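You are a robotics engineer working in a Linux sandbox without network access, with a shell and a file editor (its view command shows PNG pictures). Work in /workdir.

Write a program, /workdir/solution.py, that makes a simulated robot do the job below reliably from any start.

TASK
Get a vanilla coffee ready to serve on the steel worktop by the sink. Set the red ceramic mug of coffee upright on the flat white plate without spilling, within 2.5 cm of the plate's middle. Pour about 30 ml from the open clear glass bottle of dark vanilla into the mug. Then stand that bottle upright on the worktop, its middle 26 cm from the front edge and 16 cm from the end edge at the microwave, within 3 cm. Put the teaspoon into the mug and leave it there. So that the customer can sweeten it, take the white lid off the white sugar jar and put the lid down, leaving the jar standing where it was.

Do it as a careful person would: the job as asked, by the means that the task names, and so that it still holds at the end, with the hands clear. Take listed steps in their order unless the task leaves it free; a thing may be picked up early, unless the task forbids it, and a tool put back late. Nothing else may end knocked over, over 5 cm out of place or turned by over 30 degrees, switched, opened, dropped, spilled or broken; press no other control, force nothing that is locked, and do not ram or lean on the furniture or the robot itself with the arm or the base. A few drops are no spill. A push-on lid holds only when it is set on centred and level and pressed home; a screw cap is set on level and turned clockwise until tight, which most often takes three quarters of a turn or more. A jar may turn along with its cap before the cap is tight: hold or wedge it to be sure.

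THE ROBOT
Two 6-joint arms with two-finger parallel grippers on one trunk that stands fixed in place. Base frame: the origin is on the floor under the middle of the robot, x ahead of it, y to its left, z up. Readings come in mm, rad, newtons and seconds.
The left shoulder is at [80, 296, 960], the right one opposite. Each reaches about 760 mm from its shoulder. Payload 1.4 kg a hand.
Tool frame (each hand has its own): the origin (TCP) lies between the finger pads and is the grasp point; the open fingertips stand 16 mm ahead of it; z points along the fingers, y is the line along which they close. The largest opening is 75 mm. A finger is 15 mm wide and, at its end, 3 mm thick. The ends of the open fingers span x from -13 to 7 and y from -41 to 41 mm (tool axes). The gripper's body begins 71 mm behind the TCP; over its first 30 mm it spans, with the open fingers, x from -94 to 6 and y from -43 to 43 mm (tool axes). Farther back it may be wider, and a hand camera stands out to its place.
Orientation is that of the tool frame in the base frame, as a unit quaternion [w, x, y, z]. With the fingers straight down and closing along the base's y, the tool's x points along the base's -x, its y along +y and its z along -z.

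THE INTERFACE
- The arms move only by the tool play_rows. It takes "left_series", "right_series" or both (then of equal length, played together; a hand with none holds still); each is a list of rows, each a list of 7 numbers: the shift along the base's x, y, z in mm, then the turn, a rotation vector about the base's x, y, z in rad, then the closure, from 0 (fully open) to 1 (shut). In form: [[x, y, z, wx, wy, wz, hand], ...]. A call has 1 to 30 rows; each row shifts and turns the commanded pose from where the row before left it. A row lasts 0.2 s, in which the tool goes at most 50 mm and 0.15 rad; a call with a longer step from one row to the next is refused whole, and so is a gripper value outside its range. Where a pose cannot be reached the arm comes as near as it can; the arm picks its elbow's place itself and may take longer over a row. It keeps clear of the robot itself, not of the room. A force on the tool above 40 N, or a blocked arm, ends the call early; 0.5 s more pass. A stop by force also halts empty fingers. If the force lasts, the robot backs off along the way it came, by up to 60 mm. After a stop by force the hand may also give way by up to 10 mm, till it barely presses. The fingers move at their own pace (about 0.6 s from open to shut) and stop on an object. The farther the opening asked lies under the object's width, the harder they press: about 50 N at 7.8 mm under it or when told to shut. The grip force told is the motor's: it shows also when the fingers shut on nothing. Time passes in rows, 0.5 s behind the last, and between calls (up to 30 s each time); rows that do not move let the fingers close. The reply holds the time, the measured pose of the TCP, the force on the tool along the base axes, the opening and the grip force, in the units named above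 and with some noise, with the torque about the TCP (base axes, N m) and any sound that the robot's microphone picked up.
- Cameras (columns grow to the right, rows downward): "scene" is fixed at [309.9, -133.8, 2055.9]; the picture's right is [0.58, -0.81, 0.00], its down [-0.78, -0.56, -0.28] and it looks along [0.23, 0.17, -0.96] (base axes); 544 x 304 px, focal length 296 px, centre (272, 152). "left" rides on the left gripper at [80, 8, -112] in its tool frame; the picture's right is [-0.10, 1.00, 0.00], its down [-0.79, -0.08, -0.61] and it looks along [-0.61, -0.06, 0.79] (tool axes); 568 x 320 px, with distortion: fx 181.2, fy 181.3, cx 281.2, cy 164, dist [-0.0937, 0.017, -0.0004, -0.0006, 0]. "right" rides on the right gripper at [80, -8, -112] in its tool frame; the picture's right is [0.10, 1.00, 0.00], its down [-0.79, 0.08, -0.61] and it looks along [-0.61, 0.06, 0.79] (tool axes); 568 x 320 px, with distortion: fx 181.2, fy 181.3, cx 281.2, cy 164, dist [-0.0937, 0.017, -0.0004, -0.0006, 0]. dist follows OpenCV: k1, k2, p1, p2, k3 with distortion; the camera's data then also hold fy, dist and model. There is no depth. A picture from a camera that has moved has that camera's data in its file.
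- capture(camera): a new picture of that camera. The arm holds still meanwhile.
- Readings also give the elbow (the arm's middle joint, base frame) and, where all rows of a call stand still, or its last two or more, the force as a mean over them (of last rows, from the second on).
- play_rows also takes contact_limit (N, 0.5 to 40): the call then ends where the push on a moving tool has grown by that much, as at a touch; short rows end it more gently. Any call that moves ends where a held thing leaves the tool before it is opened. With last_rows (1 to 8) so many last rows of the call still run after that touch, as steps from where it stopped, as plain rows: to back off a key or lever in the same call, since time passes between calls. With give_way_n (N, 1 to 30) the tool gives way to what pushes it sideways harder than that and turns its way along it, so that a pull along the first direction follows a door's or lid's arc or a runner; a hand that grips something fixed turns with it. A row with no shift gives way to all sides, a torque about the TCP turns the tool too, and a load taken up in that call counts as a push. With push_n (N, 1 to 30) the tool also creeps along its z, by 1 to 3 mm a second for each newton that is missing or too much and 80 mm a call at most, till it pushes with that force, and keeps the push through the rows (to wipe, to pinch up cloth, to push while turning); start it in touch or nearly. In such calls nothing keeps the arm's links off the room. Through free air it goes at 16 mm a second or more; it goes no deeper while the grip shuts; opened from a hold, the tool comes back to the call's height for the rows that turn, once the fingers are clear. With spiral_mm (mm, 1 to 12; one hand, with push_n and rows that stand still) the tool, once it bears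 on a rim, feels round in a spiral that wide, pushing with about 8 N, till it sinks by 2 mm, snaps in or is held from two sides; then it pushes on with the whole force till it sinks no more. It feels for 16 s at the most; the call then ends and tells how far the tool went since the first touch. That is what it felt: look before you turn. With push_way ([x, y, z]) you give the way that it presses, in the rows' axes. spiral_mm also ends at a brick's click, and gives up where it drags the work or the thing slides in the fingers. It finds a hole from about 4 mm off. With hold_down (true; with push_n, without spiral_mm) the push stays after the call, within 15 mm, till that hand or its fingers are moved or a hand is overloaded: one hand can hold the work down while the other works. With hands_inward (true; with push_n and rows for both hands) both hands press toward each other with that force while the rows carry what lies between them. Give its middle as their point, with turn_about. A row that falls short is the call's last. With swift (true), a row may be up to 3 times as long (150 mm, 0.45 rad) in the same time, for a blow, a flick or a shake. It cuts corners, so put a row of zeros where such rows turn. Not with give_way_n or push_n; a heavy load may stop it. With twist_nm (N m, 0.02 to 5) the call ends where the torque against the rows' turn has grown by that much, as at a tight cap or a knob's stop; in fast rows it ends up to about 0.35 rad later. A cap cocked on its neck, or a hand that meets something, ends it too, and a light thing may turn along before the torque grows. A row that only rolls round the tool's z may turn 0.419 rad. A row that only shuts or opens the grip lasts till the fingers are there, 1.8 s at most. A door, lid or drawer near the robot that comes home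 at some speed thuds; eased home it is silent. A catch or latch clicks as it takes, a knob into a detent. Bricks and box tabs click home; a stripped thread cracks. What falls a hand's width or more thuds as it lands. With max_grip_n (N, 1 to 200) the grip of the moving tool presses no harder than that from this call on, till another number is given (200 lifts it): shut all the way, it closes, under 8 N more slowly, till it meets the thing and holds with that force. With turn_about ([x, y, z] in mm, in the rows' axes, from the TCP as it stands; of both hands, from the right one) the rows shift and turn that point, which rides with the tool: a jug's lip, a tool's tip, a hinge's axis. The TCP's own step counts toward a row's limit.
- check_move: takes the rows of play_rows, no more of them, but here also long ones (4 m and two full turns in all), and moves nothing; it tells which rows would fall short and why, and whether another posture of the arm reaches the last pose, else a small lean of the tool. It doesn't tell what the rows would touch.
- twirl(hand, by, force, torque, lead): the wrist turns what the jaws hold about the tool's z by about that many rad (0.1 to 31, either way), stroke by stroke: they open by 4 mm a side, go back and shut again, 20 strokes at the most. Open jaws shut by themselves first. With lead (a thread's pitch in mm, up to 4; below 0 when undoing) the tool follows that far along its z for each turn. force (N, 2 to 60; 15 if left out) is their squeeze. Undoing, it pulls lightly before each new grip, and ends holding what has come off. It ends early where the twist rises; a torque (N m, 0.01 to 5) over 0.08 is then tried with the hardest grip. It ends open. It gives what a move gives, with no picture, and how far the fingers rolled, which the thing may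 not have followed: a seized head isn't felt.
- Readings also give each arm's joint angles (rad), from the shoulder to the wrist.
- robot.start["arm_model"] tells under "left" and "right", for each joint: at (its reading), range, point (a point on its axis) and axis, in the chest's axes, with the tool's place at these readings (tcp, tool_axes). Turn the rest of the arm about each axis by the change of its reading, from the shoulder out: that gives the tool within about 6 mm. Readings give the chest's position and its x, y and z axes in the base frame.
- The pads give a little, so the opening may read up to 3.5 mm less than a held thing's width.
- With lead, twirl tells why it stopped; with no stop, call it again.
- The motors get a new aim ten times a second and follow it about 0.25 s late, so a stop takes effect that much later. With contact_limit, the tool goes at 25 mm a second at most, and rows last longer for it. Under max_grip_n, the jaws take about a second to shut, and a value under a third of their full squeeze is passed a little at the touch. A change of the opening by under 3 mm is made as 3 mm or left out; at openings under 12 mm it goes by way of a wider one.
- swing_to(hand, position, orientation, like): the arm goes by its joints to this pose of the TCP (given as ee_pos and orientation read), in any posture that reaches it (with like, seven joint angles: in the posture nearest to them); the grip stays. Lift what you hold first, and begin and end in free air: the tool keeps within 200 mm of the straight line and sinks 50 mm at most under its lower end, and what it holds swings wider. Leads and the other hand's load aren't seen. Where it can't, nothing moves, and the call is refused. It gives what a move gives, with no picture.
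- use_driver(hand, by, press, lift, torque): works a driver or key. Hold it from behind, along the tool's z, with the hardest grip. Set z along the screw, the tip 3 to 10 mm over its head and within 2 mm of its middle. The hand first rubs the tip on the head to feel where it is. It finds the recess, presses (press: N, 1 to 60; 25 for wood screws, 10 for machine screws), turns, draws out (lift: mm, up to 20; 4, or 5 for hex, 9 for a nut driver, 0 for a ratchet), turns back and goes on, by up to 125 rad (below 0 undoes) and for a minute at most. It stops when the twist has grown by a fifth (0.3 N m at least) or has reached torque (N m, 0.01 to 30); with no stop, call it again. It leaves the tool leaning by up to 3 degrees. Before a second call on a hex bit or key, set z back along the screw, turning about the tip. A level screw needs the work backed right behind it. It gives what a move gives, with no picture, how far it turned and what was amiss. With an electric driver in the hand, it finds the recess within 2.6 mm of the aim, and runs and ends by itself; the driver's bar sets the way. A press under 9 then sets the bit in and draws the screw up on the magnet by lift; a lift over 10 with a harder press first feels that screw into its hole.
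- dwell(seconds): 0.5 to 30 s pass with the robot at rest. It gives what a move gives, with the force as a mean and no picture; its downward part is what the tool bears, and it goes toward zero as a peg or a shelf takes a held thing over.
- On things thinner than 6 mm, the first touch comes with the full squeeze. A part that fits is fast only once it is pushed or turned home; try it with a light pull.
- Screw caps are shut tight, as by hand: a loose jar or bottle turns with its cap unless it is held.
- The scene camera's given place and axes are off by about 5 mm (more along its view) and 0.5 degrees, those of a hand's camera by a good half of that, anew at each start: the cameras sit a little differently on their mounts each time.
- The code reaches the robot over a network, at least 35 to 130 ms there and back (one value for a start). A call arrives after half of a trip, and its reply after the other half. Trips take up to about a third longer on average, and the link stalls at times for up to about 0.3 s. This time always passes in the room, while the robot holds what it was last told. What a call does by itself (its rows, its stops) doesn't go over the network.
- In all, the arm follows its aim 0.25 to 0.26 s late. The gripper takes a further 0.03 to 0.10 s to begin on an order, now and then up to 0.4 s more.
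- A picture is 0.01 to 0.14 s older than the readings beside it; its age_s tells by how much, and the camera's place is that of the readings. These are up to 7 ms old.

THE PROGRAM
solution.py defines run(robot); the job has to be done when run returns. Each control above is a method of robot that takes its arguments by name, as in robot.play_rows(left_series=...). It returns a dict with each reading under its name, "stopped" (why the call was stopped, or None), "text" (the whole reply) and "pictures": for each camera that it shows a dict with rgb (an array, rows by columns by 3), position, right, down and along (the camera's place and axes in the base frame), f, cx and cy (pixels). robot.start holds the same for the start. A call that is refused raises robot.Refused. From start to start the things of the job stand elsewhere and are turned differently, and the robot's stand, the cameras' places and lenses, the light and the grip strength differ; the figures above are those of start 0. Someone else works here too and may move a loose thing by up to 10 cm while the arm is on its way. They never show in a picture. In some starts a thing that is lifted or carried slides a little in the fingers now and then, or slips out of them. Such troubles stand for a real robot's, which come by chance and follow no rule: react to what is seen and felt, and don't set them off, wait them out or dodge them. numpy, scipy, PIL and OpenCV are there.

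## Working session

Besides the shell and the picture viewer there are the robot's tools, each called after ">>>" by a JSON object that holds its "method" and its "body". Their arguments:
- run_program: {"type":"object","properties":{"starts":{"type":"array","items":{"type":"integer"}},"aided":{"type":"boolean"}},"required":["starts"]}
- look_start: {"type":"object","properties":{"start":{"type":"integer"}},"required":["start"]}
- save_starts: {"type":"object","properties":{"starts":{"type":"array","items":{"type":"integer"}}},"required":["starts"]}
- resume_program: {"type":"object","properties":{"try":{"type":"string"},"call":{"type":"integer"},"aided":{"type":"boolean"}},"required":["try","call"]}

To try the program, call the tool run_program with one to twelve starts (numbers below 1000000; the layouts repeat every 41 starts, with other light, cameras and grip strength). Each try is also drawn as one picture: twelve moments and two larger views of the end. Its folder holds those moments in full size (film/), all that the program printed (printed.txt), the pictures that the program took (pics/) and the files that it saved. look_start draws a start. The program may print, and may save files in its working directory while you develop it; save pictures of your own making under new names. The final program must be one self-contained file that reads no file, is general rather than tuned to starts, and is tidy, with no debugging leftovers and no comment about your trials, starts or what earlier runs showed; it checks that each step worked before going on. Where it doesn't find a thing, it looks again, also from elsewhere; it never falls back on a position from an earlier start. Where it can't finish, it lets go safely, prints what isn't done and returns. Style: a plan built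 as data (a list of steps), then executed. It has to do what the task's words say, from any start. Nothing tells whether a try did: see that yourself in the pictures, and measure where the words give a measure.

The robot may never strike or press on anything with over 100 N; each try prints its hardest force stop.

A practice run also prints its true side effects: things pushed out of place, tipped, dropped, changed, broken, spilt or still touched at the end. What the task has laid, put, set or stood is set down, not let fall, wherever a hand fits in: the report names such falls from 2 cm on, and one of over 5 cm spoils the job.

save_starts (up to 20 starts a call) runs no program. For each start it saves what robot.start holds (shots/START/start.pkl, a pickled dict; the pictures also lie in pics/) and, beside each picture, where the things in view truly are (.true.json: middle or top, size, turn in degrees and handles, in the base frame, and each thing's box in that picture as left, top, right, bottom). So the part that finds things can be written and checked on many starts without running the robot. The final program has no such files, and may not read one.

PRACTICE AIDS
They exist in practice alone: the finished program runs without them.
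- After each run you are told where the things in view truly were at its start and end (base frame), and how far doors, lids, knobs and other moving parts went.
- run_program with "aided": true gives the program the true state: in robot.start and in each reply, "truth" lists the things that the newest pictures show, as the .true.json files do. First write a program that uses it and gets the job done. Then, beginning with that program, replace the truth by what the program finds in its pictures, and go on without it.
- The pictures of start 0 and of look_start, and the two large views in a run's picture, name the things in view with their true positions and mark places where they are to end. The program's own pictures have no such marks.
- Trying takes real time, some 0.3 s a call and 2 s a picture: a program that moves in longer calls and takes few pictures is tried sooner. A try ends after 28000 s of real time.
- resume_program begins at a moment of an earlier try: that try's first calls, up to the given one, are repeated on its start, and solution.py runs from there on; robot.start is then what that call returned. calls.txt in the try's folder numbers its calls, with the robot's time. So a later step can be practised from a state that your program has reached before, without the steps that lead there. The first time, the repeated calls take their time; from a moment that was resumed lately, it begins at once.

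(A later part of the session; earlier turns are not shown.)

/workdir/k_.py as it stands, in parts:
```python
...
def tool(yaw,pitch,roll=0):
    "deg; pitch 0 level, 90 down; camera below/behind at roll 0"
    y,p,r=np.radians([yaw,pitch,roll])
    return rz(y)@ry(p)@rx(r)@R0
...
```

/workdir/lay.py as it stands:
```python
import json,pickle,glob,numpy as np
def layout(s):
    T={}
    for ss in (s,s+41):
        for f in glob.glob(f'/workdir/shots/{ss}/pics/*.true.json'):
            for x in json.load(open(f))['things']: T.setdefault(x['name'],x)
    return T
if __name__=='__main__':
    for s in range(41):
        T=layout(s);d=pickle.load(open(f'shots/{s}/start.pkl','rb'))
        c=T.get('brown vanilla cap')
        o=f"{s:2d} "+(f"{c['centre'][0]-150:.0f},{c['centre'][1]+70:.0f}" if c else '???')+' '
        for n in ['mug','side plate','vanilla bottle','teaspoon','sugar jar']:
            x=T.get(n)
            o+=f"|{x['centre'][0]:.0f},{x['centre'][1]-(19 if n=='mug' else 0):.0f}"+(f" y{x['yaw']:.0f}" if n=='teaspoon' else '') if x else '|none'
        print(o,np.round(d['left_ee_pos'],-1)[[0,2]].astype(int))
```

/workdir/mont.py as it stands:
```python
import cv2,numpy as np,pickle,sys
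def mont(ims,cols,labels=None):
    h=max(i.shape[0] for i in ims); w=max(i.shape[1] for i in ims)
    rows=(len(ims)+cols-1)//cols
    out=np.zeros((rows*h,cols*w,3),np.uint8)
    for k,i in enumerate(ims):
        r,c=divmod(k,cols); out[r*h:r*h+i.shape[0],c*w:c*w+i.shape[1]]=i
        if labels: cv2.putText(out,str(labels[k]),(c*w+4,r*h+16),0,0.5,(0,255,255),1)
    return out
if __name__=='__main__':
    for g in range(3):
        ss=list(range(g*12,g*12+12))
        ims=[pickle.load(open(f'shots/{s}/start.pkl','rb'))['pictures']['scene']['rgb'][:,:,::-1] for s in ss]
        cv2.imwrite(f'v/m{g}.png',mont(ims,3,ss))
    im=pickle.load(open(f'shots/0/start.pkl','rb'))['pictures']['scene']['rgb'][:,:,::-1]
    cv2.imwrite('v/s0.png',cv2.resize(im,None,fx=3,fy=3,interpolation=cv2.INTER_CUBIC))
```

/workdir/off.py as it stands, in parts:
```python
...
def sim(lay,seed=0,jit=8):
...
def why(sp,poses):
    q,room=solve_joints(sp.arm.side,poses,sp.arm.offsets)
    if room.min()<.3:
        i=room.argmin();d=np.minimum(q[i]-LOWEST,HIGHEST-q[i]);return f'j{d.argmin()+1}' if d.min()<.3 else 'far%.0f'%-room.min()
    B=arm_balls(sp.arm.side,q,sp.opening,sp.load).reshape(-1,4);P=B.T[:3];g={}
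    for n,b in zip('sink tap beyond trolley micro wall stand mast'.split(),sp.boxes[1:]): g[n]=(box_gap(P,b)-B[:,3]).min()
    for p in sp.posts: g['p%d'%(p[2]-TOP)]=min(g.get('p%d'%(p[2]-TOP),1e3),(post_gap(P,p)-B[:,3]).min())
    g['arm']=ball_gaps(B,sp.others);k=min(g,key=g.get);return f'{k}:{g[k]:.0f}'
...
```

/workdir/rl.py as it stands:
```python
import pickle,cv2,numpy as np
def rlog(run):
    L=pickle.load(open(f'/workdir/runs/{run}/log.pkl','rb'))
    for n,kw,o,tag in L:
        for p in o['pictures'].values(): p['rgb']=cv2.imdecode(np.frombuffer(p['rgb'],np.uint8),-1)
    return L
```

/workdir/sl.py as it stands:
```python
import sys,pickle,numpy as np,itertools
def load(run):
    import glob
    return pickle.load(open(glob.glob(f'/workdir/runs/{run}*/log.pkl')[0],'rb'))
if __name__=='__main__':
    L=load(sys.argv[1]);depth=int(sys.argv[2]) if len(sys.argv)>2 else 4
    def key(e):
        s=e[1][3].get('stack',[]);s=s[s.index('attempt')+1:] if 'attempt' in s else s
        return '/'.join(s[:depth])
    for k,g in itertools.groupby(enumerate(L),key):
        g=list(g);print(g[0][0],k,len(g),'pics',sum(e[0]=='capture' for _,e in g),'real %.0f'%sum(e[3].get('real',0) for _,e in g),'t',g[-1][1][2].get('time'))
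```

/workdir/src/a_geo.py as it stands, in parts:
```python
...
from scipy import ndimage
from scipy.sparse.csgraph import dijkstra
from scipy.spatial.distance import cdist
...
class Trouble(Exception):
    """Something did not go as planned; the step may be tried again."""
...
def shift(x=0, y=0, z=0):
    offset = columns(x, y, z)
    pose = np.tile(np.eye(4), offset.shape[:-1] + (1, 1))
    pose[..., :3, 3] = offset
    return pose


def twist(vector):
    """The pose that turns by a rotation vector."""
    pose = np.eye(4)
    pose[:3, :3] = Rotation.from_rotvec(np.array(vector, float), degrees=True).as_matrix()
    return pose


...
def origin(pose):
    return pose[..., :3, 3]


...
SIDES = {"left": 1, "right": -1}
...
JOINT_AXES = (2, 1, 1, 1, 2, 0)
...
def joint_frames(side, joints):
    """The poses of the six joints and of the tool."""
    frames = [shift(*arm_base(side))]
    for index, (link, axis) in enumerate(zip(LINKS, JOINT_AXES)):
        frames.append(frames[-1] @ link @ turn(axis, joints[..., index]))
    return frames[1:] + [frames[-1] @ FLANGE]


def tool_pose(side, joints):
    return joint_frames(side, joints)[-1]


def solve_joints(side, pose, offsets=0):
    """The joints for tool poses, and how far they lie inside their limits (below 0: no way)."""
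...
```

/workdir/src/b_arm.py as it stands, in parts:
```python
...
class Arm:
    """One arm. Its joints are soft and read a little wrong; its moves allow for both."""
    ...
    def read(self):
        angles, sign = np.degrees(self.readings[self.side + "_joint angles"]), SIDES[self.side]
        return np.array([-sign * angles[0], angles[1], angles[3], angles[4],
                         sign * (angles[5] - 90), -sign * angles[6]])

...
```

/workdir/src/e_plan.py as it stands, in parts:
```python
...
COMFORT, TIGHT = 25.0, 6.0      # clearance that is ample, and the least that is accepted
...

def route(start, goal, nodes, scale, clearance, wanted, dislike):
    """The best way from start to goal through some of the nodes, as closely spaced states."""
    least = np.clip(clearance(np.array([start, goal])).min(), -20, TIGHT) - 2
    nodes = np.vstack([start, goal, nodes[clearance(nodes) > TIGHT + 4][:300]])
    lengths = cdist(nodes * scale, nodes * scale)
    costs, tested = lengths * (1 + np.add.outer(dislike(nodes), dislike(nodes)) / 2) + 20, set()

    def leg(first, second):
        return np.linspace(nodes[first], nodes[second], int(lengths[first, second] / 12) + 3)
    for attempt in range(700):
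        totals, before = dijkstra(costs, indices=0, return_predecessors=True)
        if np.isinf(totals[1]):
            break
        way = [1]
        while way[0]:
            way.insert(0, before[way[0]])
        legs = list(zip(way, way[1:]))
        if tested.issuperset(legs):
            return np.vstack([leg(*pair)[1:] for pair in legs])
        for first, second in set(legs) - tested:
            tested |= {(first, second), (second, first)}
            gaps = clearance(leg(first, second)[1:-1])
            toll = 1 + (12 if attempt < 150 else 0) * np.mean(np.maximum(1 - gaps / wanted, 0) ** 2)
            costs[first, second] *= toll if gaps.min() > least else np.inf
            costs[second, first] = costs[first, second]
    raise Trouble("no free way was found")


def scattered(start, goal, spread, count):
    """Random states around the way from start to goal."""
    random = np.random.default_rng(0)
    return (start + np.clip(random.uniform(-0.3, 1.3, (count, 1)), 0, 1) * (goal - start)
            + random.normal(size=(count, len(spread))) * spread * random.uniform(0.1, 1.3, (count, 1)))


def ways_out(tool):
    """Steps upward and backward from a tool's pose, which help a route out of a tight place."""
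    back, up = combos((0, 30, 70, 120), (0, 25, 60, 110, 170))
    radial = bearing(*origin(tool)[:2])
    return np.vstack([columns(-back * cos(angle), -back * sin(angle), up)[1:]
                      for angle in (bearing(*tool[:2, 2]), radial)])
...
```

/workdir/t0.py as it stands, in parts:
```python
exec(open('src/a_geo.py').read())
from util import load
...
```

View /workdir/v/a.png

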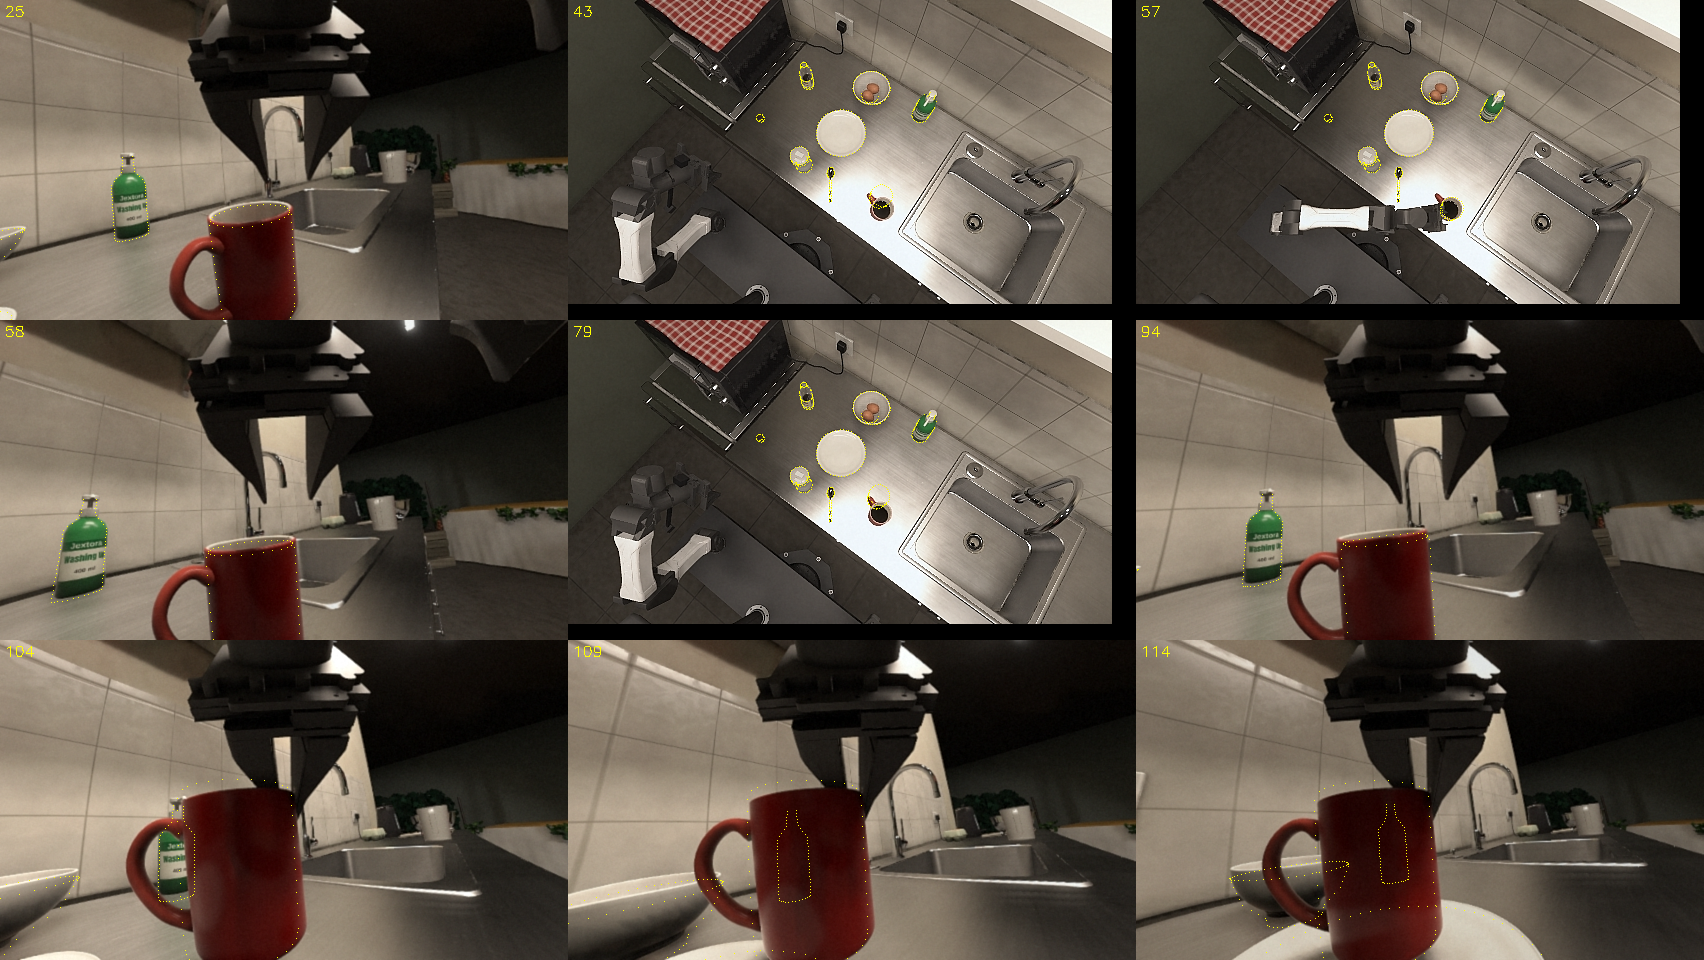

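```bash
cd /workdir; python pv.py 017 2 1.4 -182 -194 -214 -216 -222 -224
```

```text
(no output)
```

View /workdir/v/a.png

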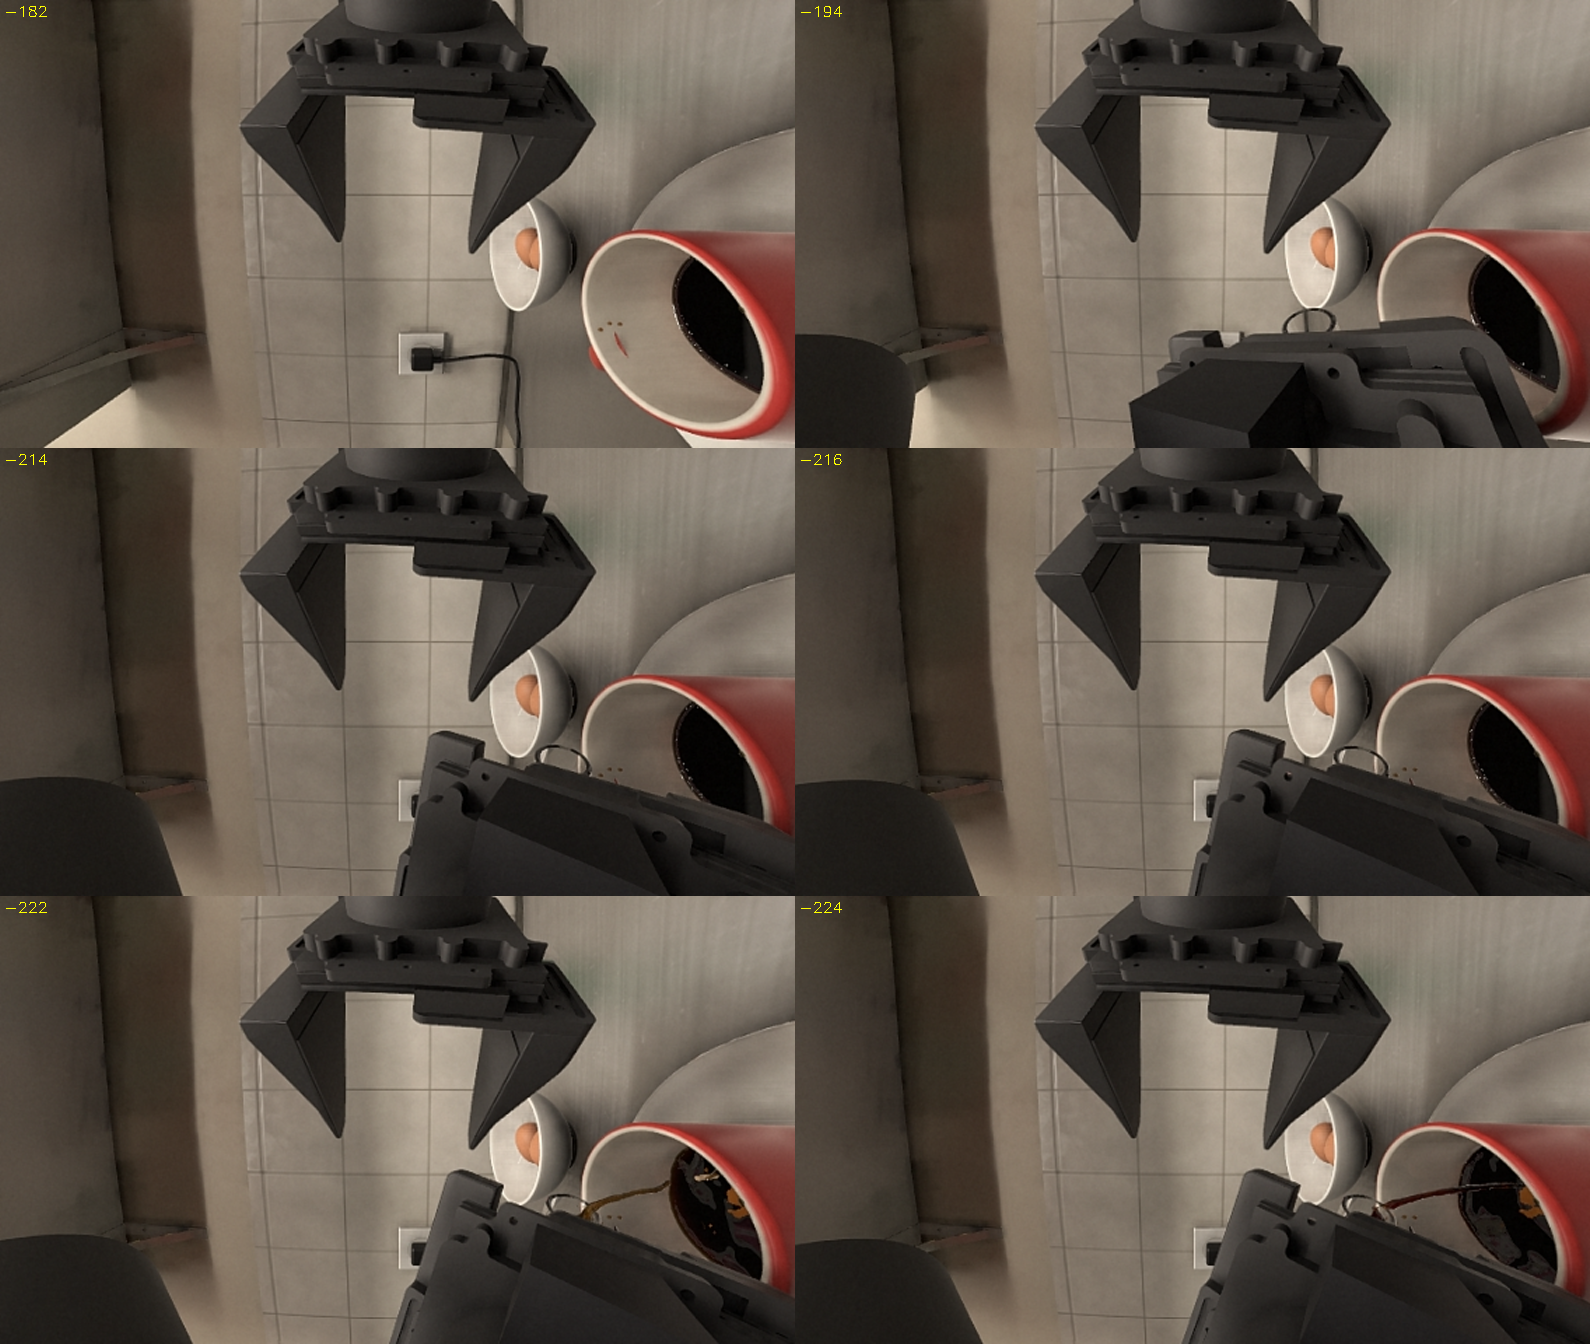

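```bash
cd /workdir; grep -v "^T" runs/012_start0/printed.txt | cut -c1-150 | sed -n 1,24p; cat > fit2.py <<'EOF'
from dv import *
from sl import load
np.set_printoptions(precision=2)
rows=[]
for run in sys.argv[1:]:
  L=load(run);last={}
  for i,(n,kw,o,t) in enumerate(L):
    if n!='play_rows' or 'side' not in t: continue
    sd=t['side'];A=Arm.__new__(Arm);A.side=sd;A.readings=o;A.offsets=t['offsets'];st=t['stack']
    prev=last.get(sd);last[sd]=A.read
    if prev is None or o['stopped'] or {'touch_down','bear','relax','grip','open_jar'}&set(st): continue
    *fr,tool=joint_frames(sd,A.joints);tq=np.zeros(6)
    if t['held']:
        h={'mug':45,'bottle':55}.get(t['held'],10);mid=origin(tool@inv(t['grasp'])@shift(z=h))
        tq=np.array([np.cross(f[:3,a],mid-origin(f))[2] for f,a in zip(fr,JOINT_AXES)])
    g=np.array([np.cross(f[:3,a],origin(tool@shift(-44,0,-100))-origin(f))[2] for f,a in zip(fr,JOINT_AXES)])
    rows.append((i,sd,t['held'],t['aim']-A.read,t['aim']-prev,tq,g,A.read-prev))
for j in range(6):
    for sd in SIDES:
        R=[r for r in rows if r[1]==sd]
        y=np.array([r[3][j] for r in R]);d=np.array([r[4][j] for r in R]);mv=np.array([r[7][j] for r in R])
        X=np.column_stack([np.sign(mv),[r[5][j]*(r[2]=='mug')/100 for r in R],[r[5][j]*(r[2]=='bottle')/100 for r in R],[r[6][j]/100 for r in R],np.ones(len(R))])
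        m=np.abs(mv)>1.0
        c=np.linalg.lstsq(X[m],y[m],rcond=None)[0];res=y-X@c
        print(j,sd,'n',m.sum(),'fric,mug,bottle,grav,const',c,'rms moved %.2f small %.2f'%(res[m].std(),(y-X[:,1:]@c[1:])[~m].std()))
EOF
python fit2.py 017
```

```text
50 w 6.8 7.1
  T [('mug', [492.0, -120.0, 958.0], 93.0, 1)]
  T [('mug', [477.0, -125.0, 985.0], 93.0, 3)]
[-10.5  -4.7 -18.2] [-1.5  3.7  0.2] [-5.4, -1.4, -5.8] [-0.06, -0.07, -0.01]
  T [('mug', [482.0, -128.0, 978.0], 93.0, 2)]
  T [('mug', [485.0, -126.0, 957.0], 93.0, 0)]
35 w 9.3 10.9
  T [('mug', [479.0, -124.0, 958.0], 99.0, 1)]
  T [('mug', [468.0, -130.0, 970.0], 93.0, 2)]
[-14.2  -5.9 -29.8] [-2.2  5.6  0.4] [-3.3, -0.6, -5.1] [-0.11, -0.07, 0.02]
  T [('mug', [472.0, -131.0, 971.0], 93.0, 2)]
  T [('mug', [488.0, -126.0, 957.0], 86.0, 0)]
25 w 12.1 14.0
  T [('mug', [484.0, -124.0, 958.0], 92.0, 1)]
  T [('mug', [473.0, -127.0, 958.0], 87.0, 2)]
[-12.7  -5.  -39.5] [-2.3  6.7  0.4] [0.2, 0.2, -7.0] [-0.05, -0.17, 0.03]
  T [('mug', [475.0, -129.0, 962.0], 87.0, 3)]
  T [('mug', [496.0, -123.0, 957.0], 79.0, 0)]
18 w 15.5 12.4
  T [('mug', [503.0, -119.0, 960.0], 74.0, 4)]
  T [('mug', [496.0, -122.0, 958.0], 66.0, 2)]
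[ -8.2  -5.  -35.1] [-2.   5.3 -0. ] [1.2, 0.3, -6.3] [-0.02, -0.19, -0.01]
  T [('mug', [497.0, -125.0, 958.0], 66.0, 3)]
  T [('mug', [515.0, -118.0, 957.0], 63.0, 0)]
0 left n 32 fric,mug,bottle,grav,const [ 0.18  0.    0.    0.   -0.05] rms moved 0.27 small 0.13
0 right n 20 fric,mug,bottle,grav,const [ 0.43  0.    0.    0.   -0.29] rms moved 0.20 small 0.21
1 left n 52 fric,mug,bottle,grav,const [0.76 0.35 0.17 0.08 0.27] rms moved 0.23 small 0.54
1 right n 25 fric,mug,bottle,grav,const [ 0.58 -0.    0.    0.11  0.53] rms moved 0.34 small 0.95
2 left n 60 fric,mug,bottle,grav,const [0.42 0.34 0.12 0.02 0.22] rms moved 0.47 small 0.50
2 right n 33 fric,mug,bottle,grav,const [ 0.42 -0.    0.   -0.09 -0.61] rms moved 0.54 small 0.78
3 left n 54 fric,mug,bottle,grav,const [ 0.5   2.18  1.22 -0.47 -0.59] rms moved 0.40 small 0.46
3 right n 28 fric,mug,bottle,grav,const [0.33 0.   0.   0.37 0.24] rms moved 0.48 small 0.44
4 left n 33 fric,mug,bottle,grav,const [ 0.27  4.1   1.4   0.41 -0.01] rms moved 0.22 small 0.21
4 right n 16 fric,mug,bottle,grav,const [ 0.26 -0.    0.    2.41 -0.12] rms moved 0.30 small 0.38
5 left n 53 fric,mug,bottle,grav,const [ 0.29  2.86  0.78  0.   -0.1 ] rms moved 0.26 small 0.24
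5 right n 21 fric,mug,bottle,grav,const [ 0.28  0.    0.   -0.   -0.37] rms moved 0.25 small 0.24
```

```bash
cd /workdir; cat > fit3.py <<'EOF'
from dv import *
from sl import load
from scipy.optimize import minimize
np.set_printoptions(precision=2)
K=np.radians([80,80,80,10,10,10])*1000
W={'mug':4.8,'bottle':2.1,'jar':2.2,'open jar':2.0,'lid':.2,'spoon':.2}
rows=[]
for run in sys.argv[1:]:
  L=load(run);last={}
  for i,(n,kw,o,t) in enumerate(L):
    if n!='play_rows' or 'side' not in t: continue
    sd=t['side'];A=Arm.__new__(Arm);A.side=sd;A.readings=o;A.offsets=t['offsets'];st=t['stack']
    prev=last.get(sd);last[sd]=A.read
    if prev is None or o['stopped'] or {'touch_down','bear','relax','grip'}&set(st): continue
    *fr,tool=joint_frames(sd,A.joints);tq=np.zeros(6)
    if t['held']:
        h={'mug':45,'bottle':55}.get(t['held'],10);mid=origin(tool@inv(t['grasp'])@shift(z=h))
        tq=W[t['held']]*np.array([np.cross(f[:3,a],mid-origin(f))[2] for f,a in zip(fr,JOINT_AXES)])/K
    J=np.radians(np.array([np.cross(f[:3,a],origin(tool)-origin(f)) for f,a in zip(fr,JOINT_AXES)])).T
    R=np.array(kw[sd+'_series']);P=tool_pose(sd,t['aim']);Q=[t['aim']]
    for r in R[::-1]:
        p=origin(P)-r[:3];P=twist(-np.degrees(r[3:6]))@P;P[:3,3]=p;Q.append(solve_joints(sd,P)[0])
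    Q=np.array(Q[::-1])
    rows.append(dict(i=i,k=(run,sd),y=t['aim']-A.read-tq,Q=Q,prev=prev,J=J,mv=A.read-prev,settle='settle' in st,n=len(R),want=t['target']-t['offsets'],step=norm(J@(A.read-prev)),st=st,d0=Q[0]-prev-tq))
def ev(f,gain,ret=False):
    b={};E=[]
    for r in rows:
        bb=b.get(r['k'],np.zeros(6));d=np.clip(r['d0']-bb,-f,f)
        for dq in np.diff(r['Q'],axis=0): d=np.clip(d+dq,-f,f)
        e=r['y']-bb-d;E.append(r['J']@e);b[r['k']]=bb+gain*e*(np.abs(r['mv'])>.2)
    E=np.array(E)
    return E if ret else np.mean(norm(E,axis=1))
for gain in(0,.3,.6,1):
    r=minimize(lambda f:ev(np.abs(f),gain),[.3,.6,.4,.4,.3,.3],method='Powell',options=dict(maxiter=3,xtol=.02));E=norm(ev(np.abs(r.x),gain,True),axis=1)
    s=np.array([x['settle'] for x in rows]);big=np.array([x['step']>60 for x in rows])
    print(gain,np.abs(r.x),'all %.1f settle %.1f big %.1f small %.1f p90 %.1f'%(E.mean(),E[s].mean(),E[big].mean(),E[~s&~big].mean(),np.percentile(E[~s&~big],90)))
print('nofric',ev(np.zeros(6)+1e-3,1))
for r in rows[:40]: print(r['i'],r['n'],'y',r['y'],'mv',r['mv'])
EOF
python fit3.py 017
```

```text
0 [0.16 0.75 0.56 0.38 0.25 0.34] all 2.9 settle 2.6 big 3.2 small 2.8 p90 5.6
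0.3 [0.2  0.73 0.44 0.32 0.25 0.13] all 2.6 settle 2.1 big 3.1 small 2.6 p90 3.9
0.6 [0.2  0.69 0.4  0.3  0.26 0.09] all 2.6 settle 2.0 big 3.2 small 2.8 p90 4.9
1 [0.19 0.67 0.38 0.31 0.28 0.12] all 3.0 settle 2.2 big 3.8 small 3.3 p90 6.8
nofric 4.933781196743425
6 9 y [ 0.09  0.69 -1.08  0.32 -0.69  0.82] mv [-14.78  34.43 -26.53   0.29 -14.78  25.61]
8 9 y [ 0.01  0.72 -1.02  0.49  0.11 -0.19] mv [-44.92   7.96  -2.06  -0.17  54.2  -61.99]
10 9 y [-0.21 -0.39  0.62 -0.28 -0.02 -0.2 ] mv [ 60.22 -41.88  28.36  -0.23 -39.88  37.01]
11 9 y [ 0.2   0.4  -0.4   0.21  0.52 -0.3 ] mv [ 15.99  34.21 -26.81  -0.23  13.87 -24.81]
13 9 y [ 0.62  0.72 -1.02  0.72 -0.79  0.48] mv [ 44.58   7.68  -1.38  -0.52 -53.69  62.22]
15 9 y [-0.82  0.18 -0.13 -0.1   0.7  -0.71] mv [-58.56 -42.46  29.11  -0.17  38.5  -35.81]
17 16 y [-0.38  0.46 -0.2  -0.97  0.32 -0.28] mv [-56.61  51.85 -20.97 -37.7   14.21 -12.09]
19 5 y [-0.22  0.34  0.16 -1.14  0.28 -0.03] mv [-8.77  8.02 -3.55 -5.67  2.23 -2.12]
21 5 y [-0.01  0.71 -0.74 -0.51  0.13 -0.17] mv [-7.73  6.53 -1.89 -5.73  2.06 -1.49]
22 3 y [-0.02  0.57  0.   -0.57 -0.08 -0.23] mv [ 0.    0.86 -1.49 -0.46  0.34 -0.11]
23 3 y [-0.15  0.42  0.23 -0.28 -0.06 -0.29] mv [ 0.11  0.    0.52 -0.34 -0.23  0.  ]
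24 3 y [-0.16  0.28  0.17  0.06  0.07 -0.29] mv [-0.11  0.    0.29 -0.06 -0.11 -0.06]
26 5 y [-0.14  0.94 -0.94 -0.18 -0.06 -0.17] mv [ 0.    2.69 -0.4  -1.6   0.11 -0.11]
27 3 y [-0.08  0.43 -0.1  -0.24 -0.17 -0.04] mv [-0.06  1.03 -2.01  0.17  0.11  0.  ]
28 3 y [-0.07 -0.08  0.62 -0.25 -0.28  0.08] mv [ 0.06  0.    0.11 -0.06  0.    0.  ]
29 3 y [-0.07 -0.48  0.37 -0.15 -0.27  0.03] mv [ 0.   -0.11  0.97 -0.11 -0.11  0.17]
30 5 y [-0.02  0.67 -0.26 -0.56 -0.31  0.06] mv [ 0.    2.69 -1.49 -1.32  0.    0.  ]
31 3 y [-0.09  0.5   0.13 -0.17 -0.17  0.04] mv [ 0.11  0.92 -1.26 -0.69 -0.17  0.  ]
32 3 y [-0.04  0.34  0.11  0.1  -0.21  0.01] mv [-0.11  0.    0.4   0.11  0.17  0.  ]
33 5 y [ 0.06  0.74 -0.41 -0.37 -0.35  0.09] mv [-0.06  3.78 -2.41 -0.8   0.11 -0.06]
34 3 y [ 0.15  0.47  0.08 -0.56 -0.25 -0.02] mv [ 0.06  0.52 -1.03  0.   -0.29  0.17]
40 9 y [-0.05 -0.83  0.3   0.91 -0.14 -0.08] mv [  0.   -11.06   8.48   2.18  -0.11   0.11]
41 21 y [ 1.22 -0.21  0.38  1.22 -0.88  0.98] mv [ 72.71 -67.9   36.44  47.5  -20.28  11.57]
47 17 y [-0.35  0.83 -1.04  0.21  0.   -0.22] mv [-60.5   51.39 -14.32 -53.63  17.07  -9.51]
52 5 y [-0.46  0.57  0.03 -0.49  0.49 -0.25] mv [-8.59  7.62 -3.21 -6.88  2.01 -1.38]
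54 5 y [-0.34  0.82 -0.35 -0.42  0.43 -0.27] mv [-7.73  6.19 -1.49 -6.7   2.23 -1.2 ]
55 3 y [-0.34  0.89 -0.29 -0.37  0.53 -0.53] mv [-0.4   0.    0.   -0.11  0.69 -0.11]
60 5 y [-0.24  0.64 -0.27 -0.71  0.32 -0.37] mv [ 0.    4.41 -2.98 -0.86  0.11 -0.11]
61 3 y [-0.14  0.35 -0.08 -0.2   0.33 -0.06] mv [ 0.    0.11 -0.11 -0.8  -0.11 -0.4 ]
62 3 y [-0.15  0.18 -0.17  0.31  0.16  0.02] mv [ 0.11 -0.11  0.29  0.    0.17  0.23]
63 3 y [-0.05  0.   -0.27  0.36 -0.01  0.09] mv [-0.11  0.    0.    0.46  0.    0.  ]
64 5 y [-0.09  0.7  -0.36 -0.53 -0.08  0.13] mv [ 0.11  3.38 -2.41 -0.69  0.    0.  ]
65 3 y [-0.02  0.83 -0.37 -0.4   0.08  0.18] mv [ 0.    0.4  -0.17 -0.97 -0.4   0.06]
66 3 y [ 0.05  0.95 -0.38 -0.04  0.13  0.12] mv [ 0.    0.    0.   -0.23  0.11  0.11]
67 3 y [ 0.    0.79 -0.39  0.49  0.29  0.06] mv [ 0.11  0.29  0.   -0.17 -0.11  0.  ]
68 5 y [ 0.08  1.32 -1.33  0.38  0.1   0.1 ] mv [ 0.    3.84 -2.29 -1.03  0.11  0.  ]
69 3 y [ 0.11  1.23 -1.24  0.17  0.07  0.07] mv [ 0.    0.46 -1.03  0.63  0.    0.  ]
72 6 y [ 0.11  1.07 -0.45  1.64 -0.11  0.05] mv [-0.11  0.63 -6.42  6.19  0.    0.  ]
76 9 y [ 0.14 -1.24  1.14  0.26 -0.27  0.2 ] mv [ 0.63 -9.68  4.98  4.93 -0.29  0.11]
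77 20 y [-0.07 -0.44  0.66  0.53 -0.19 -0.23] mv [ 65.2  -60.28  19.42  68.58 -12.83   8.59]
```

```bash
cd /workdir; python lay.py | cut -c1-90 > /tmp/lay.txt; cat /tmp/o1.txt /tmp/o2.txt | cut -c1-150 > /tmp/res.txt; paste -d'\n' /tmp/lay.txt /tmp/res.txt | sed 's/ \[.*//'
```

```text
 0 350,500 |494,-142|637,115|742,365|444,26 y35|445,156
 0 mugL35:22 botL22:12 spoR70:23 spoR90:10 jarR25:14 jarL50:14 | 140 17s
 1 300,350 |536,-287|530,-42|669,230|346,-144 y-101|463,185
 1 mugR50:25 botL17:12 botL45:22 spoR90:11 jarR25:18 jarR25:1 jarL50:1 opeR25:18 | 175 32s
 2 300,450 |615,-291|530,-80|587,216|421,-264 y76|499,147
 2 mugR50:25 botL17:17 FAIL pour 30 ml o: no free way was found | 33 10s
 3 350,400 |562,-318|657,-40|778,281|393,-164 y-53|597,152
 3 mugR25:18 botL17:22 botR17:4 botL45:21 spoR90:12 jarR25:17 jarR25:0 jarL50:0 opeR25:17 | 195 29s
 4 450,500 |566,-199|680,16|765,177|534,-10 y-87|577,259
 4 mugR35:23 mugL35:10 botL17:-850 FAIL pour 30 ml o: no hand can take the bottle | 42 7s
 5 350,400 |519,-292|630,-32|603,126|426,-104 y-136|498,173
 5 mugR35:23 botL30:20 botR17:12 botL45:22 spoR70:9 jarL25:18 jarR25:2 jarL50:2 opeL25:18 | 193 22s
 6 350,200 |679,-414|580,-212|749,91|402,-156 y146|435,44
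 6 mugR35:23 botL17:19 botR22:17 spoR70:9 jarR25:15 jarL50:15 | 138 24s
 7 300,350 |536,-233|530,-38|594,115|396,-219 y115|400,183
 7 mugR50:25 botL17:15 spoR90:12 jarR25:5 jarL50:5 | 118 32s
 8 450,600 |546,-133|705,56|666,362|487,71 y-86|564,294
 8 mugL24:8 botL22:-847 FAIL pour 30 ml o: no hand can take the bottle | 23 9s
 9 300,350 |523,-301|611,-90|818,141|367,-164 y19|565,76
 9 mugR35:23 botL-6:8 botR17:15 spoR80:24 spoR90:12 jarR25:17 jarR25:1 jarL50:1 opeR25:17 | 199 36s
10 350,300 |646,-342|619,-140|794,73|463,-331 y-74|444,3
10 mugR35:23 botL-6:16 botR22:17 FAIL pour 30 ml o: no free way was found | 52 10s
11 350,400 |651,-323|561,-45|683,111|408,-70 y101|493,114
11 mugR35:23 botL22:18 spoR90:11 jarL25:20 jarR25:1 jarL50:1 FAIL put the lid : no free way was found | 128 22s
12 350,400 |666,-318|580,-89|601,145|441,-272 y-134|505,203
12 mugR35:23 botR22:15 botL45:22 spoR70:9 jarR25:18 jarR25:0 jarL50:0 opeR25:18 | 175 23s
13 350,400 |681,-314|637,-40|682,149|415,-187 y-64|448,131
13 mugR35:23 botL22:23 FAIL pour 30 ml o: no free way was found | 33 13s
14 300,450 |497,-295|527,-73|662,236|344,-212 y122|468,150
14 mugR50:25 botL22:17 spoR90:12 jarR25:18 jarR25:1 jarL50:1 opeR25:18 | 157 25s
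15 350,400 |609,-292|589,-16|709,278|437,24 y93|435,246
15 mugR35:23 botL28:17 spoR55:21 spoR90:12 jarR25:24 jarR25:0 jarL50:0 opeR25:24 | 176 19s
16 350,400 |491,-284|580,-93|595,91|386,-153 y-114|431,-23
16 mugR50:25 botL17:16 spoR55:17 spoR90:11 jarL25:15 jarR50:15 | 140 21s
17 350,300 |691,-434|597,-229|657,64|435,-330 y107|403,-115
17 mugR25:18 botR22:17 FAIL pour 30 ml o: no free way was found | 33 11s
18 350,600 |604,-144|580,64|696,383|364,8 y-89|396,155
18 mugR35:22 botL17:19 spoR55:22 spoR70:9 jarR25:15 jarL50:15 | 141 21s
19 300,350 |596,-340|617,-90|703,220|398,-165 y-20|450,190
19 mugR35:23 botL22:22 botR22:19 botL45:22 spoR80:24 spoR90:12 jarR25:11 jarL50:11 | 177 38s
20 350,400 |526,-319|571,-128|675,151|436,-241 y95|467,48
20 mugR50:25 botL22:25 botR22:19 FAIL pour 30 ml o: no free way was found | 52 18s
21 350,400 |653,-334|580,-124|709,135|423,-257 y-108|425,-76
21 mugR35:23 botL22:25 botR22:19 FAIL pour 30 ml o: no free way was found | 52 19s
22 300,350 |512,-271|530,-58|618,257|385,-225 y-96|392,162
22 mugR50:25 botL22:15 spoR90:12 jarR25:11 jarL50:11 | 119 21s
23 300,250 |681,-414|561,-190|683,29|342,-157 y107|466,-2
23 mugR35:23 botR22:14 FAIL pour 30 ml o: no free way was found | 33 12s
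24 300,450 |602,-245|530,-21|646,263|360,-98 y-115|393,203
24 mugR50:25 botL17:16 spoR70:9 jarL25:25 jarR25:1 jarL50:1 opeL25:25 | 157 30s
25 350,300 |471,-453|580,-234|773,10|420,-294 y-180|408,-188
25 mugR50:25 botL-6:16 botR22:17 FAIL pour 30 ml o: no free way was found | 52 13s
26 300,350 |600,-319|545,-55|541,99|362,-230 y-168|379,154
26 mugR50:25 botL17:16 spoR90:11 jarR25:14 jarL50:14 | 118 22s
27 300,250 |620,-458|613,-190|790,46|395,-260 y150|438,-99
27 mugR35:23 botL-6:10 botR22:19 FAIL pour 30 ml o: no free way was found | 52 12s
28 300,400 |536,-269|530,-5|624,274|393,-193 y88|395,240
28 mugR50:25 botL22:19 spoR90:12 jarL25:24 jarR25:1 jarL50:1 opeL25:24 | 157 22s
29 350,400 |533,-294|698,-47|662,146|490,-66 y43|491,88
29 mugR50:23 mugR35:12 botL22:-846 FAIL pour 30 ml o: no hand can take the bottle | 43 12s
30 350,300 |659,-401|560,-154|757,4|377,-171 y-83|567,60
30 mugR35:23 botR-6:7 botR22:6 botL30:20 spoR90:12 jarR25:18 jarL25:0 jarR50:0 opeR25:18 | 193 47s
31 350,600 |627,-86|619,160|752,462|431,52 y22|433,228
31 mugL25:6 botL22:13 spoL90:10 jarR25:9 jarL42:9 FAIL put the lid : no free way was found | 108 17s
32 350,350 |629,-363|616,-124|728,119|425,-225 y43|436,1
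32 mugR35:23 botL22:25 botR22:20 FAIL pour 30 ml o: no free way was found | 52 17s
33 300,350 |498,-376|530,-131|574,34|321,-169 y-82|472,77
33 mugR50:25 botL30:20 botL17:18 spoR90:12 jarL25:18 jarL25:2 jarR50:2 opeL25:18 | 174 40s
34 300,350 |583,-309|445,15|680,203|414,-237 y-163|467,198
34 mugR50:25 botL22:14 FAIL pour 30 ml o: no free way was found | 33 13s
35 300,450 |645,-289|530,-62|708,183|363,-223 y21|508,168
35 mugR35:23 botL17:16 FAIL pour 30 ml o: no free way was found | 33 13s
36 300,350 |548,-327|526,-78|647,142|337,-147 y-77|389,105
36 mugR50:25 botL17:16 spoR90:12 jarL25:14 jarR42:14 | 117 18s
37 350,200 |709,-430|679,-240|747,-34|562,-418 y-43|504,-140
37 mugR25:18 botL-6:16 botR22:13 FAIL pour 30 ml o: no free way was found | 52 15s
38 300,550 |478,-122|618,110|804,303|360,119 y-148|428,214
38 mugL35:23 botL-6:16 botL17:15 spoL42:16 spoR90:11 jarR25:10 jarL42:10 | 159 29s
39 350,400 |526,-332|580,-83|630,169|437,-156 y-96|395,166
39 mugR50:25 botL22:17 spoR70:8 jarR25:14 jarL50:14 | 119 16s
40 300,400 |633,-258|618,-40|638,240|353,-160 y-174|400,176
40 mugR35:23 botL17:18 spoR90:10 jarR25:15 jarL50:15 | 118 17s
```

```bash
cd /workdir; cat > dbg.py <<'EOF'
from off import *
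import traceback
R=dv.route
def route(start,goal,nodes,scale,clearance,wanted,dislike):
    try: return R(start,goal,nodes,scale,clearance,wanted,dislike)
    except Trouble:
        f=sys._getframe(1);sp=f.f_locals['space'];print('  ',f.f_code.co_name,f.f_back.f_back.f_code.co_name,sp.arm.side,sp.arm.held,start,goal,clearance(np.array([start,goal])),'nodes',(clearance(nodes)>10).sum())
        line=np.linspace(start,goal,14);print('   line',clearance(line).round())
        P=f.f_locals['tools'](line) if 'tools' in f.f_locals else tool_pose(sp.arm.side,line)
        print('   ',[why(sp,p[None]) for p in P]);print('    q',solve_joints(sp.arm.side,P[[0,-1]])[0].round().tolist())
        raise
dv.route=route
for lay in map(int,sys.argv[2:]): print(sim(lay,int(sys.argv[1]))[1],flush=True)
EOF
export OMP_NUM_THREADS=1 OPENBLAS_NUM_THREADS=1; (python dbg.py 0 2 13 34 35 11 > /tmp/d1.txt 2>&1 &  python dbg.py 0 10 17 20 37 31 > /tmp/d2.txt 2>&1; wait); cat /tmp/d1.txt /tmp/d2.txt
```

```text
   level_route pour left bottle [587.  216.  932.  -67.5] [ 508.2   22.7 1020.   -20. ] [25.  20.8] nodes 1044
   line [ 25.  25.  16.   1. -17. -13.  -6.  -0.   6.  15.  23.  25.  25.  21.]
    ['p145:48', 'p145:32', 'p145:16', 'p145:1', 'p145:-17', 'p145:-13', 'p145:-6', 'p145:-0', 'p145:6', 'p145:15', 'p145:23', 'p145:33', 'p97:28', 'p97:21']
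    q [[6.0, 35.0, 74.0, 28.0, -67.0, 45.0], [-36.0, 9.0, 97.0, 1.0, 15.0, -5.0]]
 2 mugR50:25 botL17:17 FAIL pour 30 ml o: no free way was found | 33 10s
   level_route set_down left bottle [682.  149.  932.  -22.5] [470.  10. 932.   0.] [25. 25.] nodes 1076
   line [ 25.  25.  25.  11. -12. -35. -39. -17.  -7. -12.  -5.   9.  25.  25.]
    ['p145:53', 'p145:42', 'p145:31', 'p145:11', 'p145:-12', 'p145:-35', 'p145:-39', 'p145:-17', 'p145:-7', 'p145:-12', 'p145:-5', 'p145:9', 'p145:27', 'p145:41']
    q [[-11.0, 39.0, 73.0, 0.0, -10.0, 4.0], [-47.0, 16.0, 105.0, -1.0, 43.0, -22.0]]
13 mugR35:23 botL22:23 FAIL pour 30 ml o: no free way was found | 33 17s
   level_route pour left bottle [680. 203. 932. -30.] [ 347.6   54.3 1020.   -80. ] [25. 25.] nodes 1099
   line [25. 25. 25.  8. -7. -3.  1.  3.  8. 16.  4. -1.  8. 25.]
    ['p145:48', 'p145:50', 'p145:32', 'p145:8', 'p145:-7', 'p145:-3', 'p145:1', 'p145:3', 'p145:8', 'p145:16', 'p97:4', 'p97:-1', 'p97:8', 'p97:30']
    q [[-3.0, 39.0, 73.0, 2.0, -25.0, 11.0], [-23.0, -10.0, 111.0, 26.0, -51.0, 30.0]]
34 mugR50:25 botL22:14 FAIL pour 30 ml o: no free way was found | 33 16s
   level_route pour left bottle [708.  183.  932.  -37.5] [ 508.2   40.7 1020.   -20. ] [25.  20.4] nodes 1044
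   line [ 25.  25.  25.  21.   8. -11. -22. -16.  -1.  17.  25.  25.  25.  20.]
    ['p66:49', 'p66:50', 'p145:36', 'p145:21', 'p145:8', 'p145:-11', 'p145:-22', 'p145:-16', 'p145:-1', 'p145:17', 'p145:29', 'p145:38', 'p97:26', 'p97:20']
    q [[-3.0, 47.0, 61.0, 3.0, -33.0, 11.0], [-34.0, 7.0, 100.0, 1.0, 13.0, -4.0]]
35 mugR35:23 botL17:16 FAIL pour 30 ml o: no free way was found | 33 12s
   level_route set_down left lid [ 410.    40.  1071.5  -82.5] [410.  160.  932.  -22.5] [25. 25.] nodes 916
   line [ 25.  16.   5.  -6. -16. -18.  -9.   0.   9.  12.  17.  22.  25.  25.]
    ['p135:26', 'p135:16', 'p135:5', 'p135:-6', 'p135:-16', 'p135:-18', 'p135:-9', 'p135:0', 'p135:9', 'p135:12', 'p135:17', 'p145:22', 'p145:26', 'p145:32']
    q [[-28.0, 24.0, 54.0, 76.0, -31.0, 47.0], [-22.0, -3.0, 121.0, 22.0, -1.0, 1.0]]
11 mugR35:23 botL22:18 spoR90:11 jarL25:20 jarR25:1 jarL50:1 FAIL put the lid : no free way was found | 128 17s
   level_route pour right bottle [650.   60.  932.   37.5] [ 523.8 -184.4  960.   -20. ] [25. 25.] nodes 805
   line [ 25.  25.  25.  16.   9.  -0.  -5. -22.  -7.   0.   5.  16.  24.  25.]
    ['p20:30', 'p97:33', 'p97:25', 'p97:16', 'p97:9', 'p97:-0', 'p97:-5', 'p97:-22', 'p97:-7', 'p104:0', 'p104:5', 'p104:16', 'p104:24', 'p20:30']
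    q [[30.0, 54.0, 47.0, 11.0, 7.0, -3.0], [26.0, 9.0, 107.0, 4.0, -42.0, 21.0]]
10 mugR35:23 botL-6:16 botR22:17 FAIL pour 30 ml o: no free way was found | 52 12s
   level_route pour right bottle [657.   64.  932.   22.5] [ 514.3 -293.6  960.   -20. ] [25. 25.] nodes 945
   line [ 25.  25.  25.  25.  25.   7.  -7. -13. -17. -14. -11.   0.  13.  25.]
    ['p145:42', 'p145:45', 'p145:41', 'p145:38', 'p145:27', 'p145:7', 'p145:-7', 'p145:-13', 'p97:-17', 'p97:-14', 'p104:-11', 'p104:0', 'p104:13', 'p20:30']
    q [[34.0, 58.0, 39.0, 15.0, -10.0, 4.0], [9.0, -0.0, 119.0, -4.0, -27.0, 12.0]]
17 mugR25:18 botR22:17 FAIL pour 30 ml o: no free way was found | 33 9s
   level_route pour right bottle [500. 190. 932.  15.] [ 500.7 -206.   960.   -10. ] [25. 25.] nodes 857
   line [ 25.  15.  -9. -33. -26. -23. -31.  -5.  11.  15.   7.  10.  17.  25.]
    ['p145:41', 'p145:15', 'p145:-9', 'p145:-33', 'p145:-26', 'p145:-23', 'p145:-31', 'p145:-5', 'p97:11', 'p97:15', 'p104:7', 'p104:10', 'p104:17', 'p20:30']
    q [[56.0, 53.0, 47.0, 18.0, -37.0, 18.0], [21.0, -1.0, 119.0, -3.0, -29.0, 13.0]]
20 mugR50:25 botL22:25 botR22:19 FAIL pour 30 ml o: no free way was found | 52 20s
   level_route pour right bottle [680.  -10.  932.    7.5] [ 586.3 -289.3  960.   -30. ] [25. 25.] nodes 777
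   line [ 25.  25.  25.  12.  -3. -16. -26. -29. -28. -16.   0.  14.  21.  25.]
    ['p145:47', 'p145:43', 'p145:27', 'p145:12', 'p145:-3', 'p145:-16', 'p145:-26', 'p145:-29', 'p145:-28', 'p145:-16', 'p145:0', 'p145:14', 'p104:21', 'p20:30']
    q [[29.0, 55.0, 45.0, 14.0, -20.0, 9.0], [11.0, 18.0, 97.0, 3.0, -38.0, 18.0]]
37 mugR25:18 botL-6:16 botR22:13 FAIL pour 30 ml o: no free way was found | 52 16s
   level_route set_down left lid [ 433.   228.  1071.5  -67.5] [440.  360.  932.    7.5] [16.5 25. ] nodes 1087
   line [ 16.   6.  -5. -16. -25. -15.  -7.  -1.   6.  11.  20.  25.  25.  25.]
    ['p145:16', 'p145:6', 'p145:-5', 'p145:-16', 'p145:-25', 'p145:-15', 'p145:-7', 'p145:-1', 'p145:6', 'p145:11', 'p145:20', 'p145:26', 'p145:29', 'p145:35']
    q [[3.0, 12.0, 72.0, 76.0, -45.0, 63.0], [9.0, -6.0, 128.0, 10.0, -1.0, 1.0]]
31 mugL25:6 botL22:13 spoL90:10 jarR25:9 jarL42:9 FAIL put the lid : no free way was found | 108 18s
```

```bash
cd /workdir; python - <<'EOF'
import re
s=open('src/e_plan.py').read()
a=s.index('def route(');b=s.index('def scattered(')
s=s[:a]+'''def route(start, goal, nodes, scale, clearance, wanted, dislike):
    """The best way from start to goal through some of the nodes, as closely spaced states."""
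    least = np.clip(clearance(np.array([start, goal])).min(), -20, TIGHT) - 2

    def leg(first, second):
        return np.linspace(first, second, int(norm((second - first) * scale) / 12) + 3)[1:]

    def toll(gaps):
        return 1 + 8 * np.maximum(1 - gaps / wanted, 0) ** 2

    def cheapest(nodes, neighbours):
        """The nodes of the cheapest way from the first to the last; legs are tested as they come up."""
        lengths = cdist(nodes * scale, nodes * scale)
        near = lengths <= np.sort(lengths, axis=0)[min(neighbours, len(nodes) - 1)]
        plain = (near | near.T) * (lengths * (1 + np.add.outer(dislike(nodes), dislike(nodes)) / 2) + 20)
        tolls, tested = toll(np.maximum(clearance(nodes), 0)) / 2, set()
        costs = plain * np.add.outer(tolls, tolls)
        for _ in range(400):
            before, way = dijkstra(csr_array(costs), indices=0, return_predecessors=True)[1], [len(nodes) - 1]
            while way[0] > 0:
                way.insert(0, before[way[0]])
            if way[0] < 0:
                break
            untested = set(zip(way, way[1:])) - tested
            if not untested:
                return nodes[way]
            tested |= untested
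            for pair in untested:
                gaps = clearance(leg(*nodes[list(pair)])[:-1])
                costs[pair] = plain[pair] * toll(gaps).mean() * (gaps.min() > least)
        raise Trouble("no free way was found")

    if clearance(leg(start, goal)).min() > wanted:
        return leg(start, goal)
    way = cheapest(np.vstack([start, nodes[clearance(nodes) > TIGHT + 4][:600], goal]), 20)
    way = cheapest(way, len(way))
    return np.vstack([leg(*pair) for pair in zip(way, way[1:])])


'''+s[b:]
open('src/e_plan.py','w').write(s)
s=open('src/a_geo.py').read()
s=s.replace("from scipy.sparse.csgraph","from scipy.sparse import csr_array\nfrom scipy.sparse.csgraph")
open('src/a_geo.py','w').write(s)
EOF
export OMP_NUM_THREADS=1 OPENBLAS_NUM_THREADS=1; (python dbg.py 0 2 13 34 35 11 > /tmp/d1.txt 2>&1 &  python dbg.py 0 10 17 20 37 31 > /tmp/d2.txt 2>&1; wait); cat /tmp/d1.txt /tmp/d2.txt
```

```text
 2 mugR50:25 botL17:17 spoR80:7 jarR25:18 jarR25:1 jarL50:1 opeR25:18 | 157 15s
13 mugR35:23 botL22:23 botR17:10 botL22:24 spoR90:11 jarR25:15 jarL50:15 | 157 25s
34 mugR50:25 botL22:14 botL45:22 spoR70:9 jarL25:18 jarR25:-5 jarL42:-5 opeL25:18 | 179 18s
35 mugR35:23 botL17:16 spoR80:24 spoR90:12 jarR25:18 jarR25:0 jarL50:0 opeR25:18 | 178 21s
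11 mugR35:23 botL22:18 spoR90:11 jarL25:20 jarR25:1 jarL50:1 opeL25:20 | 156 8s
10 mugR35:23 botL-6:16 botR22:17 spoR90:11 jarR25:15 jarL50:15 | 139 10s
17 mugR25:18 botR22:17 spoR70:9 jarL25:15 jarR50:15 | 121 10s
20 mugR50:25 botL22:25 botR22:19 botL22:25 spoR90:11 jarL25:11 jarR42:11 | 158 24s
37 mugR25:18 botL-6:16 botR22:13 spoR70:22 spoR90:12 jarL25:10 jarR42:10 | 161 17s
31 mugL25:6 botL22:13 spoL90:10 jarR25:9 jarL42:9 | 119 11s
```

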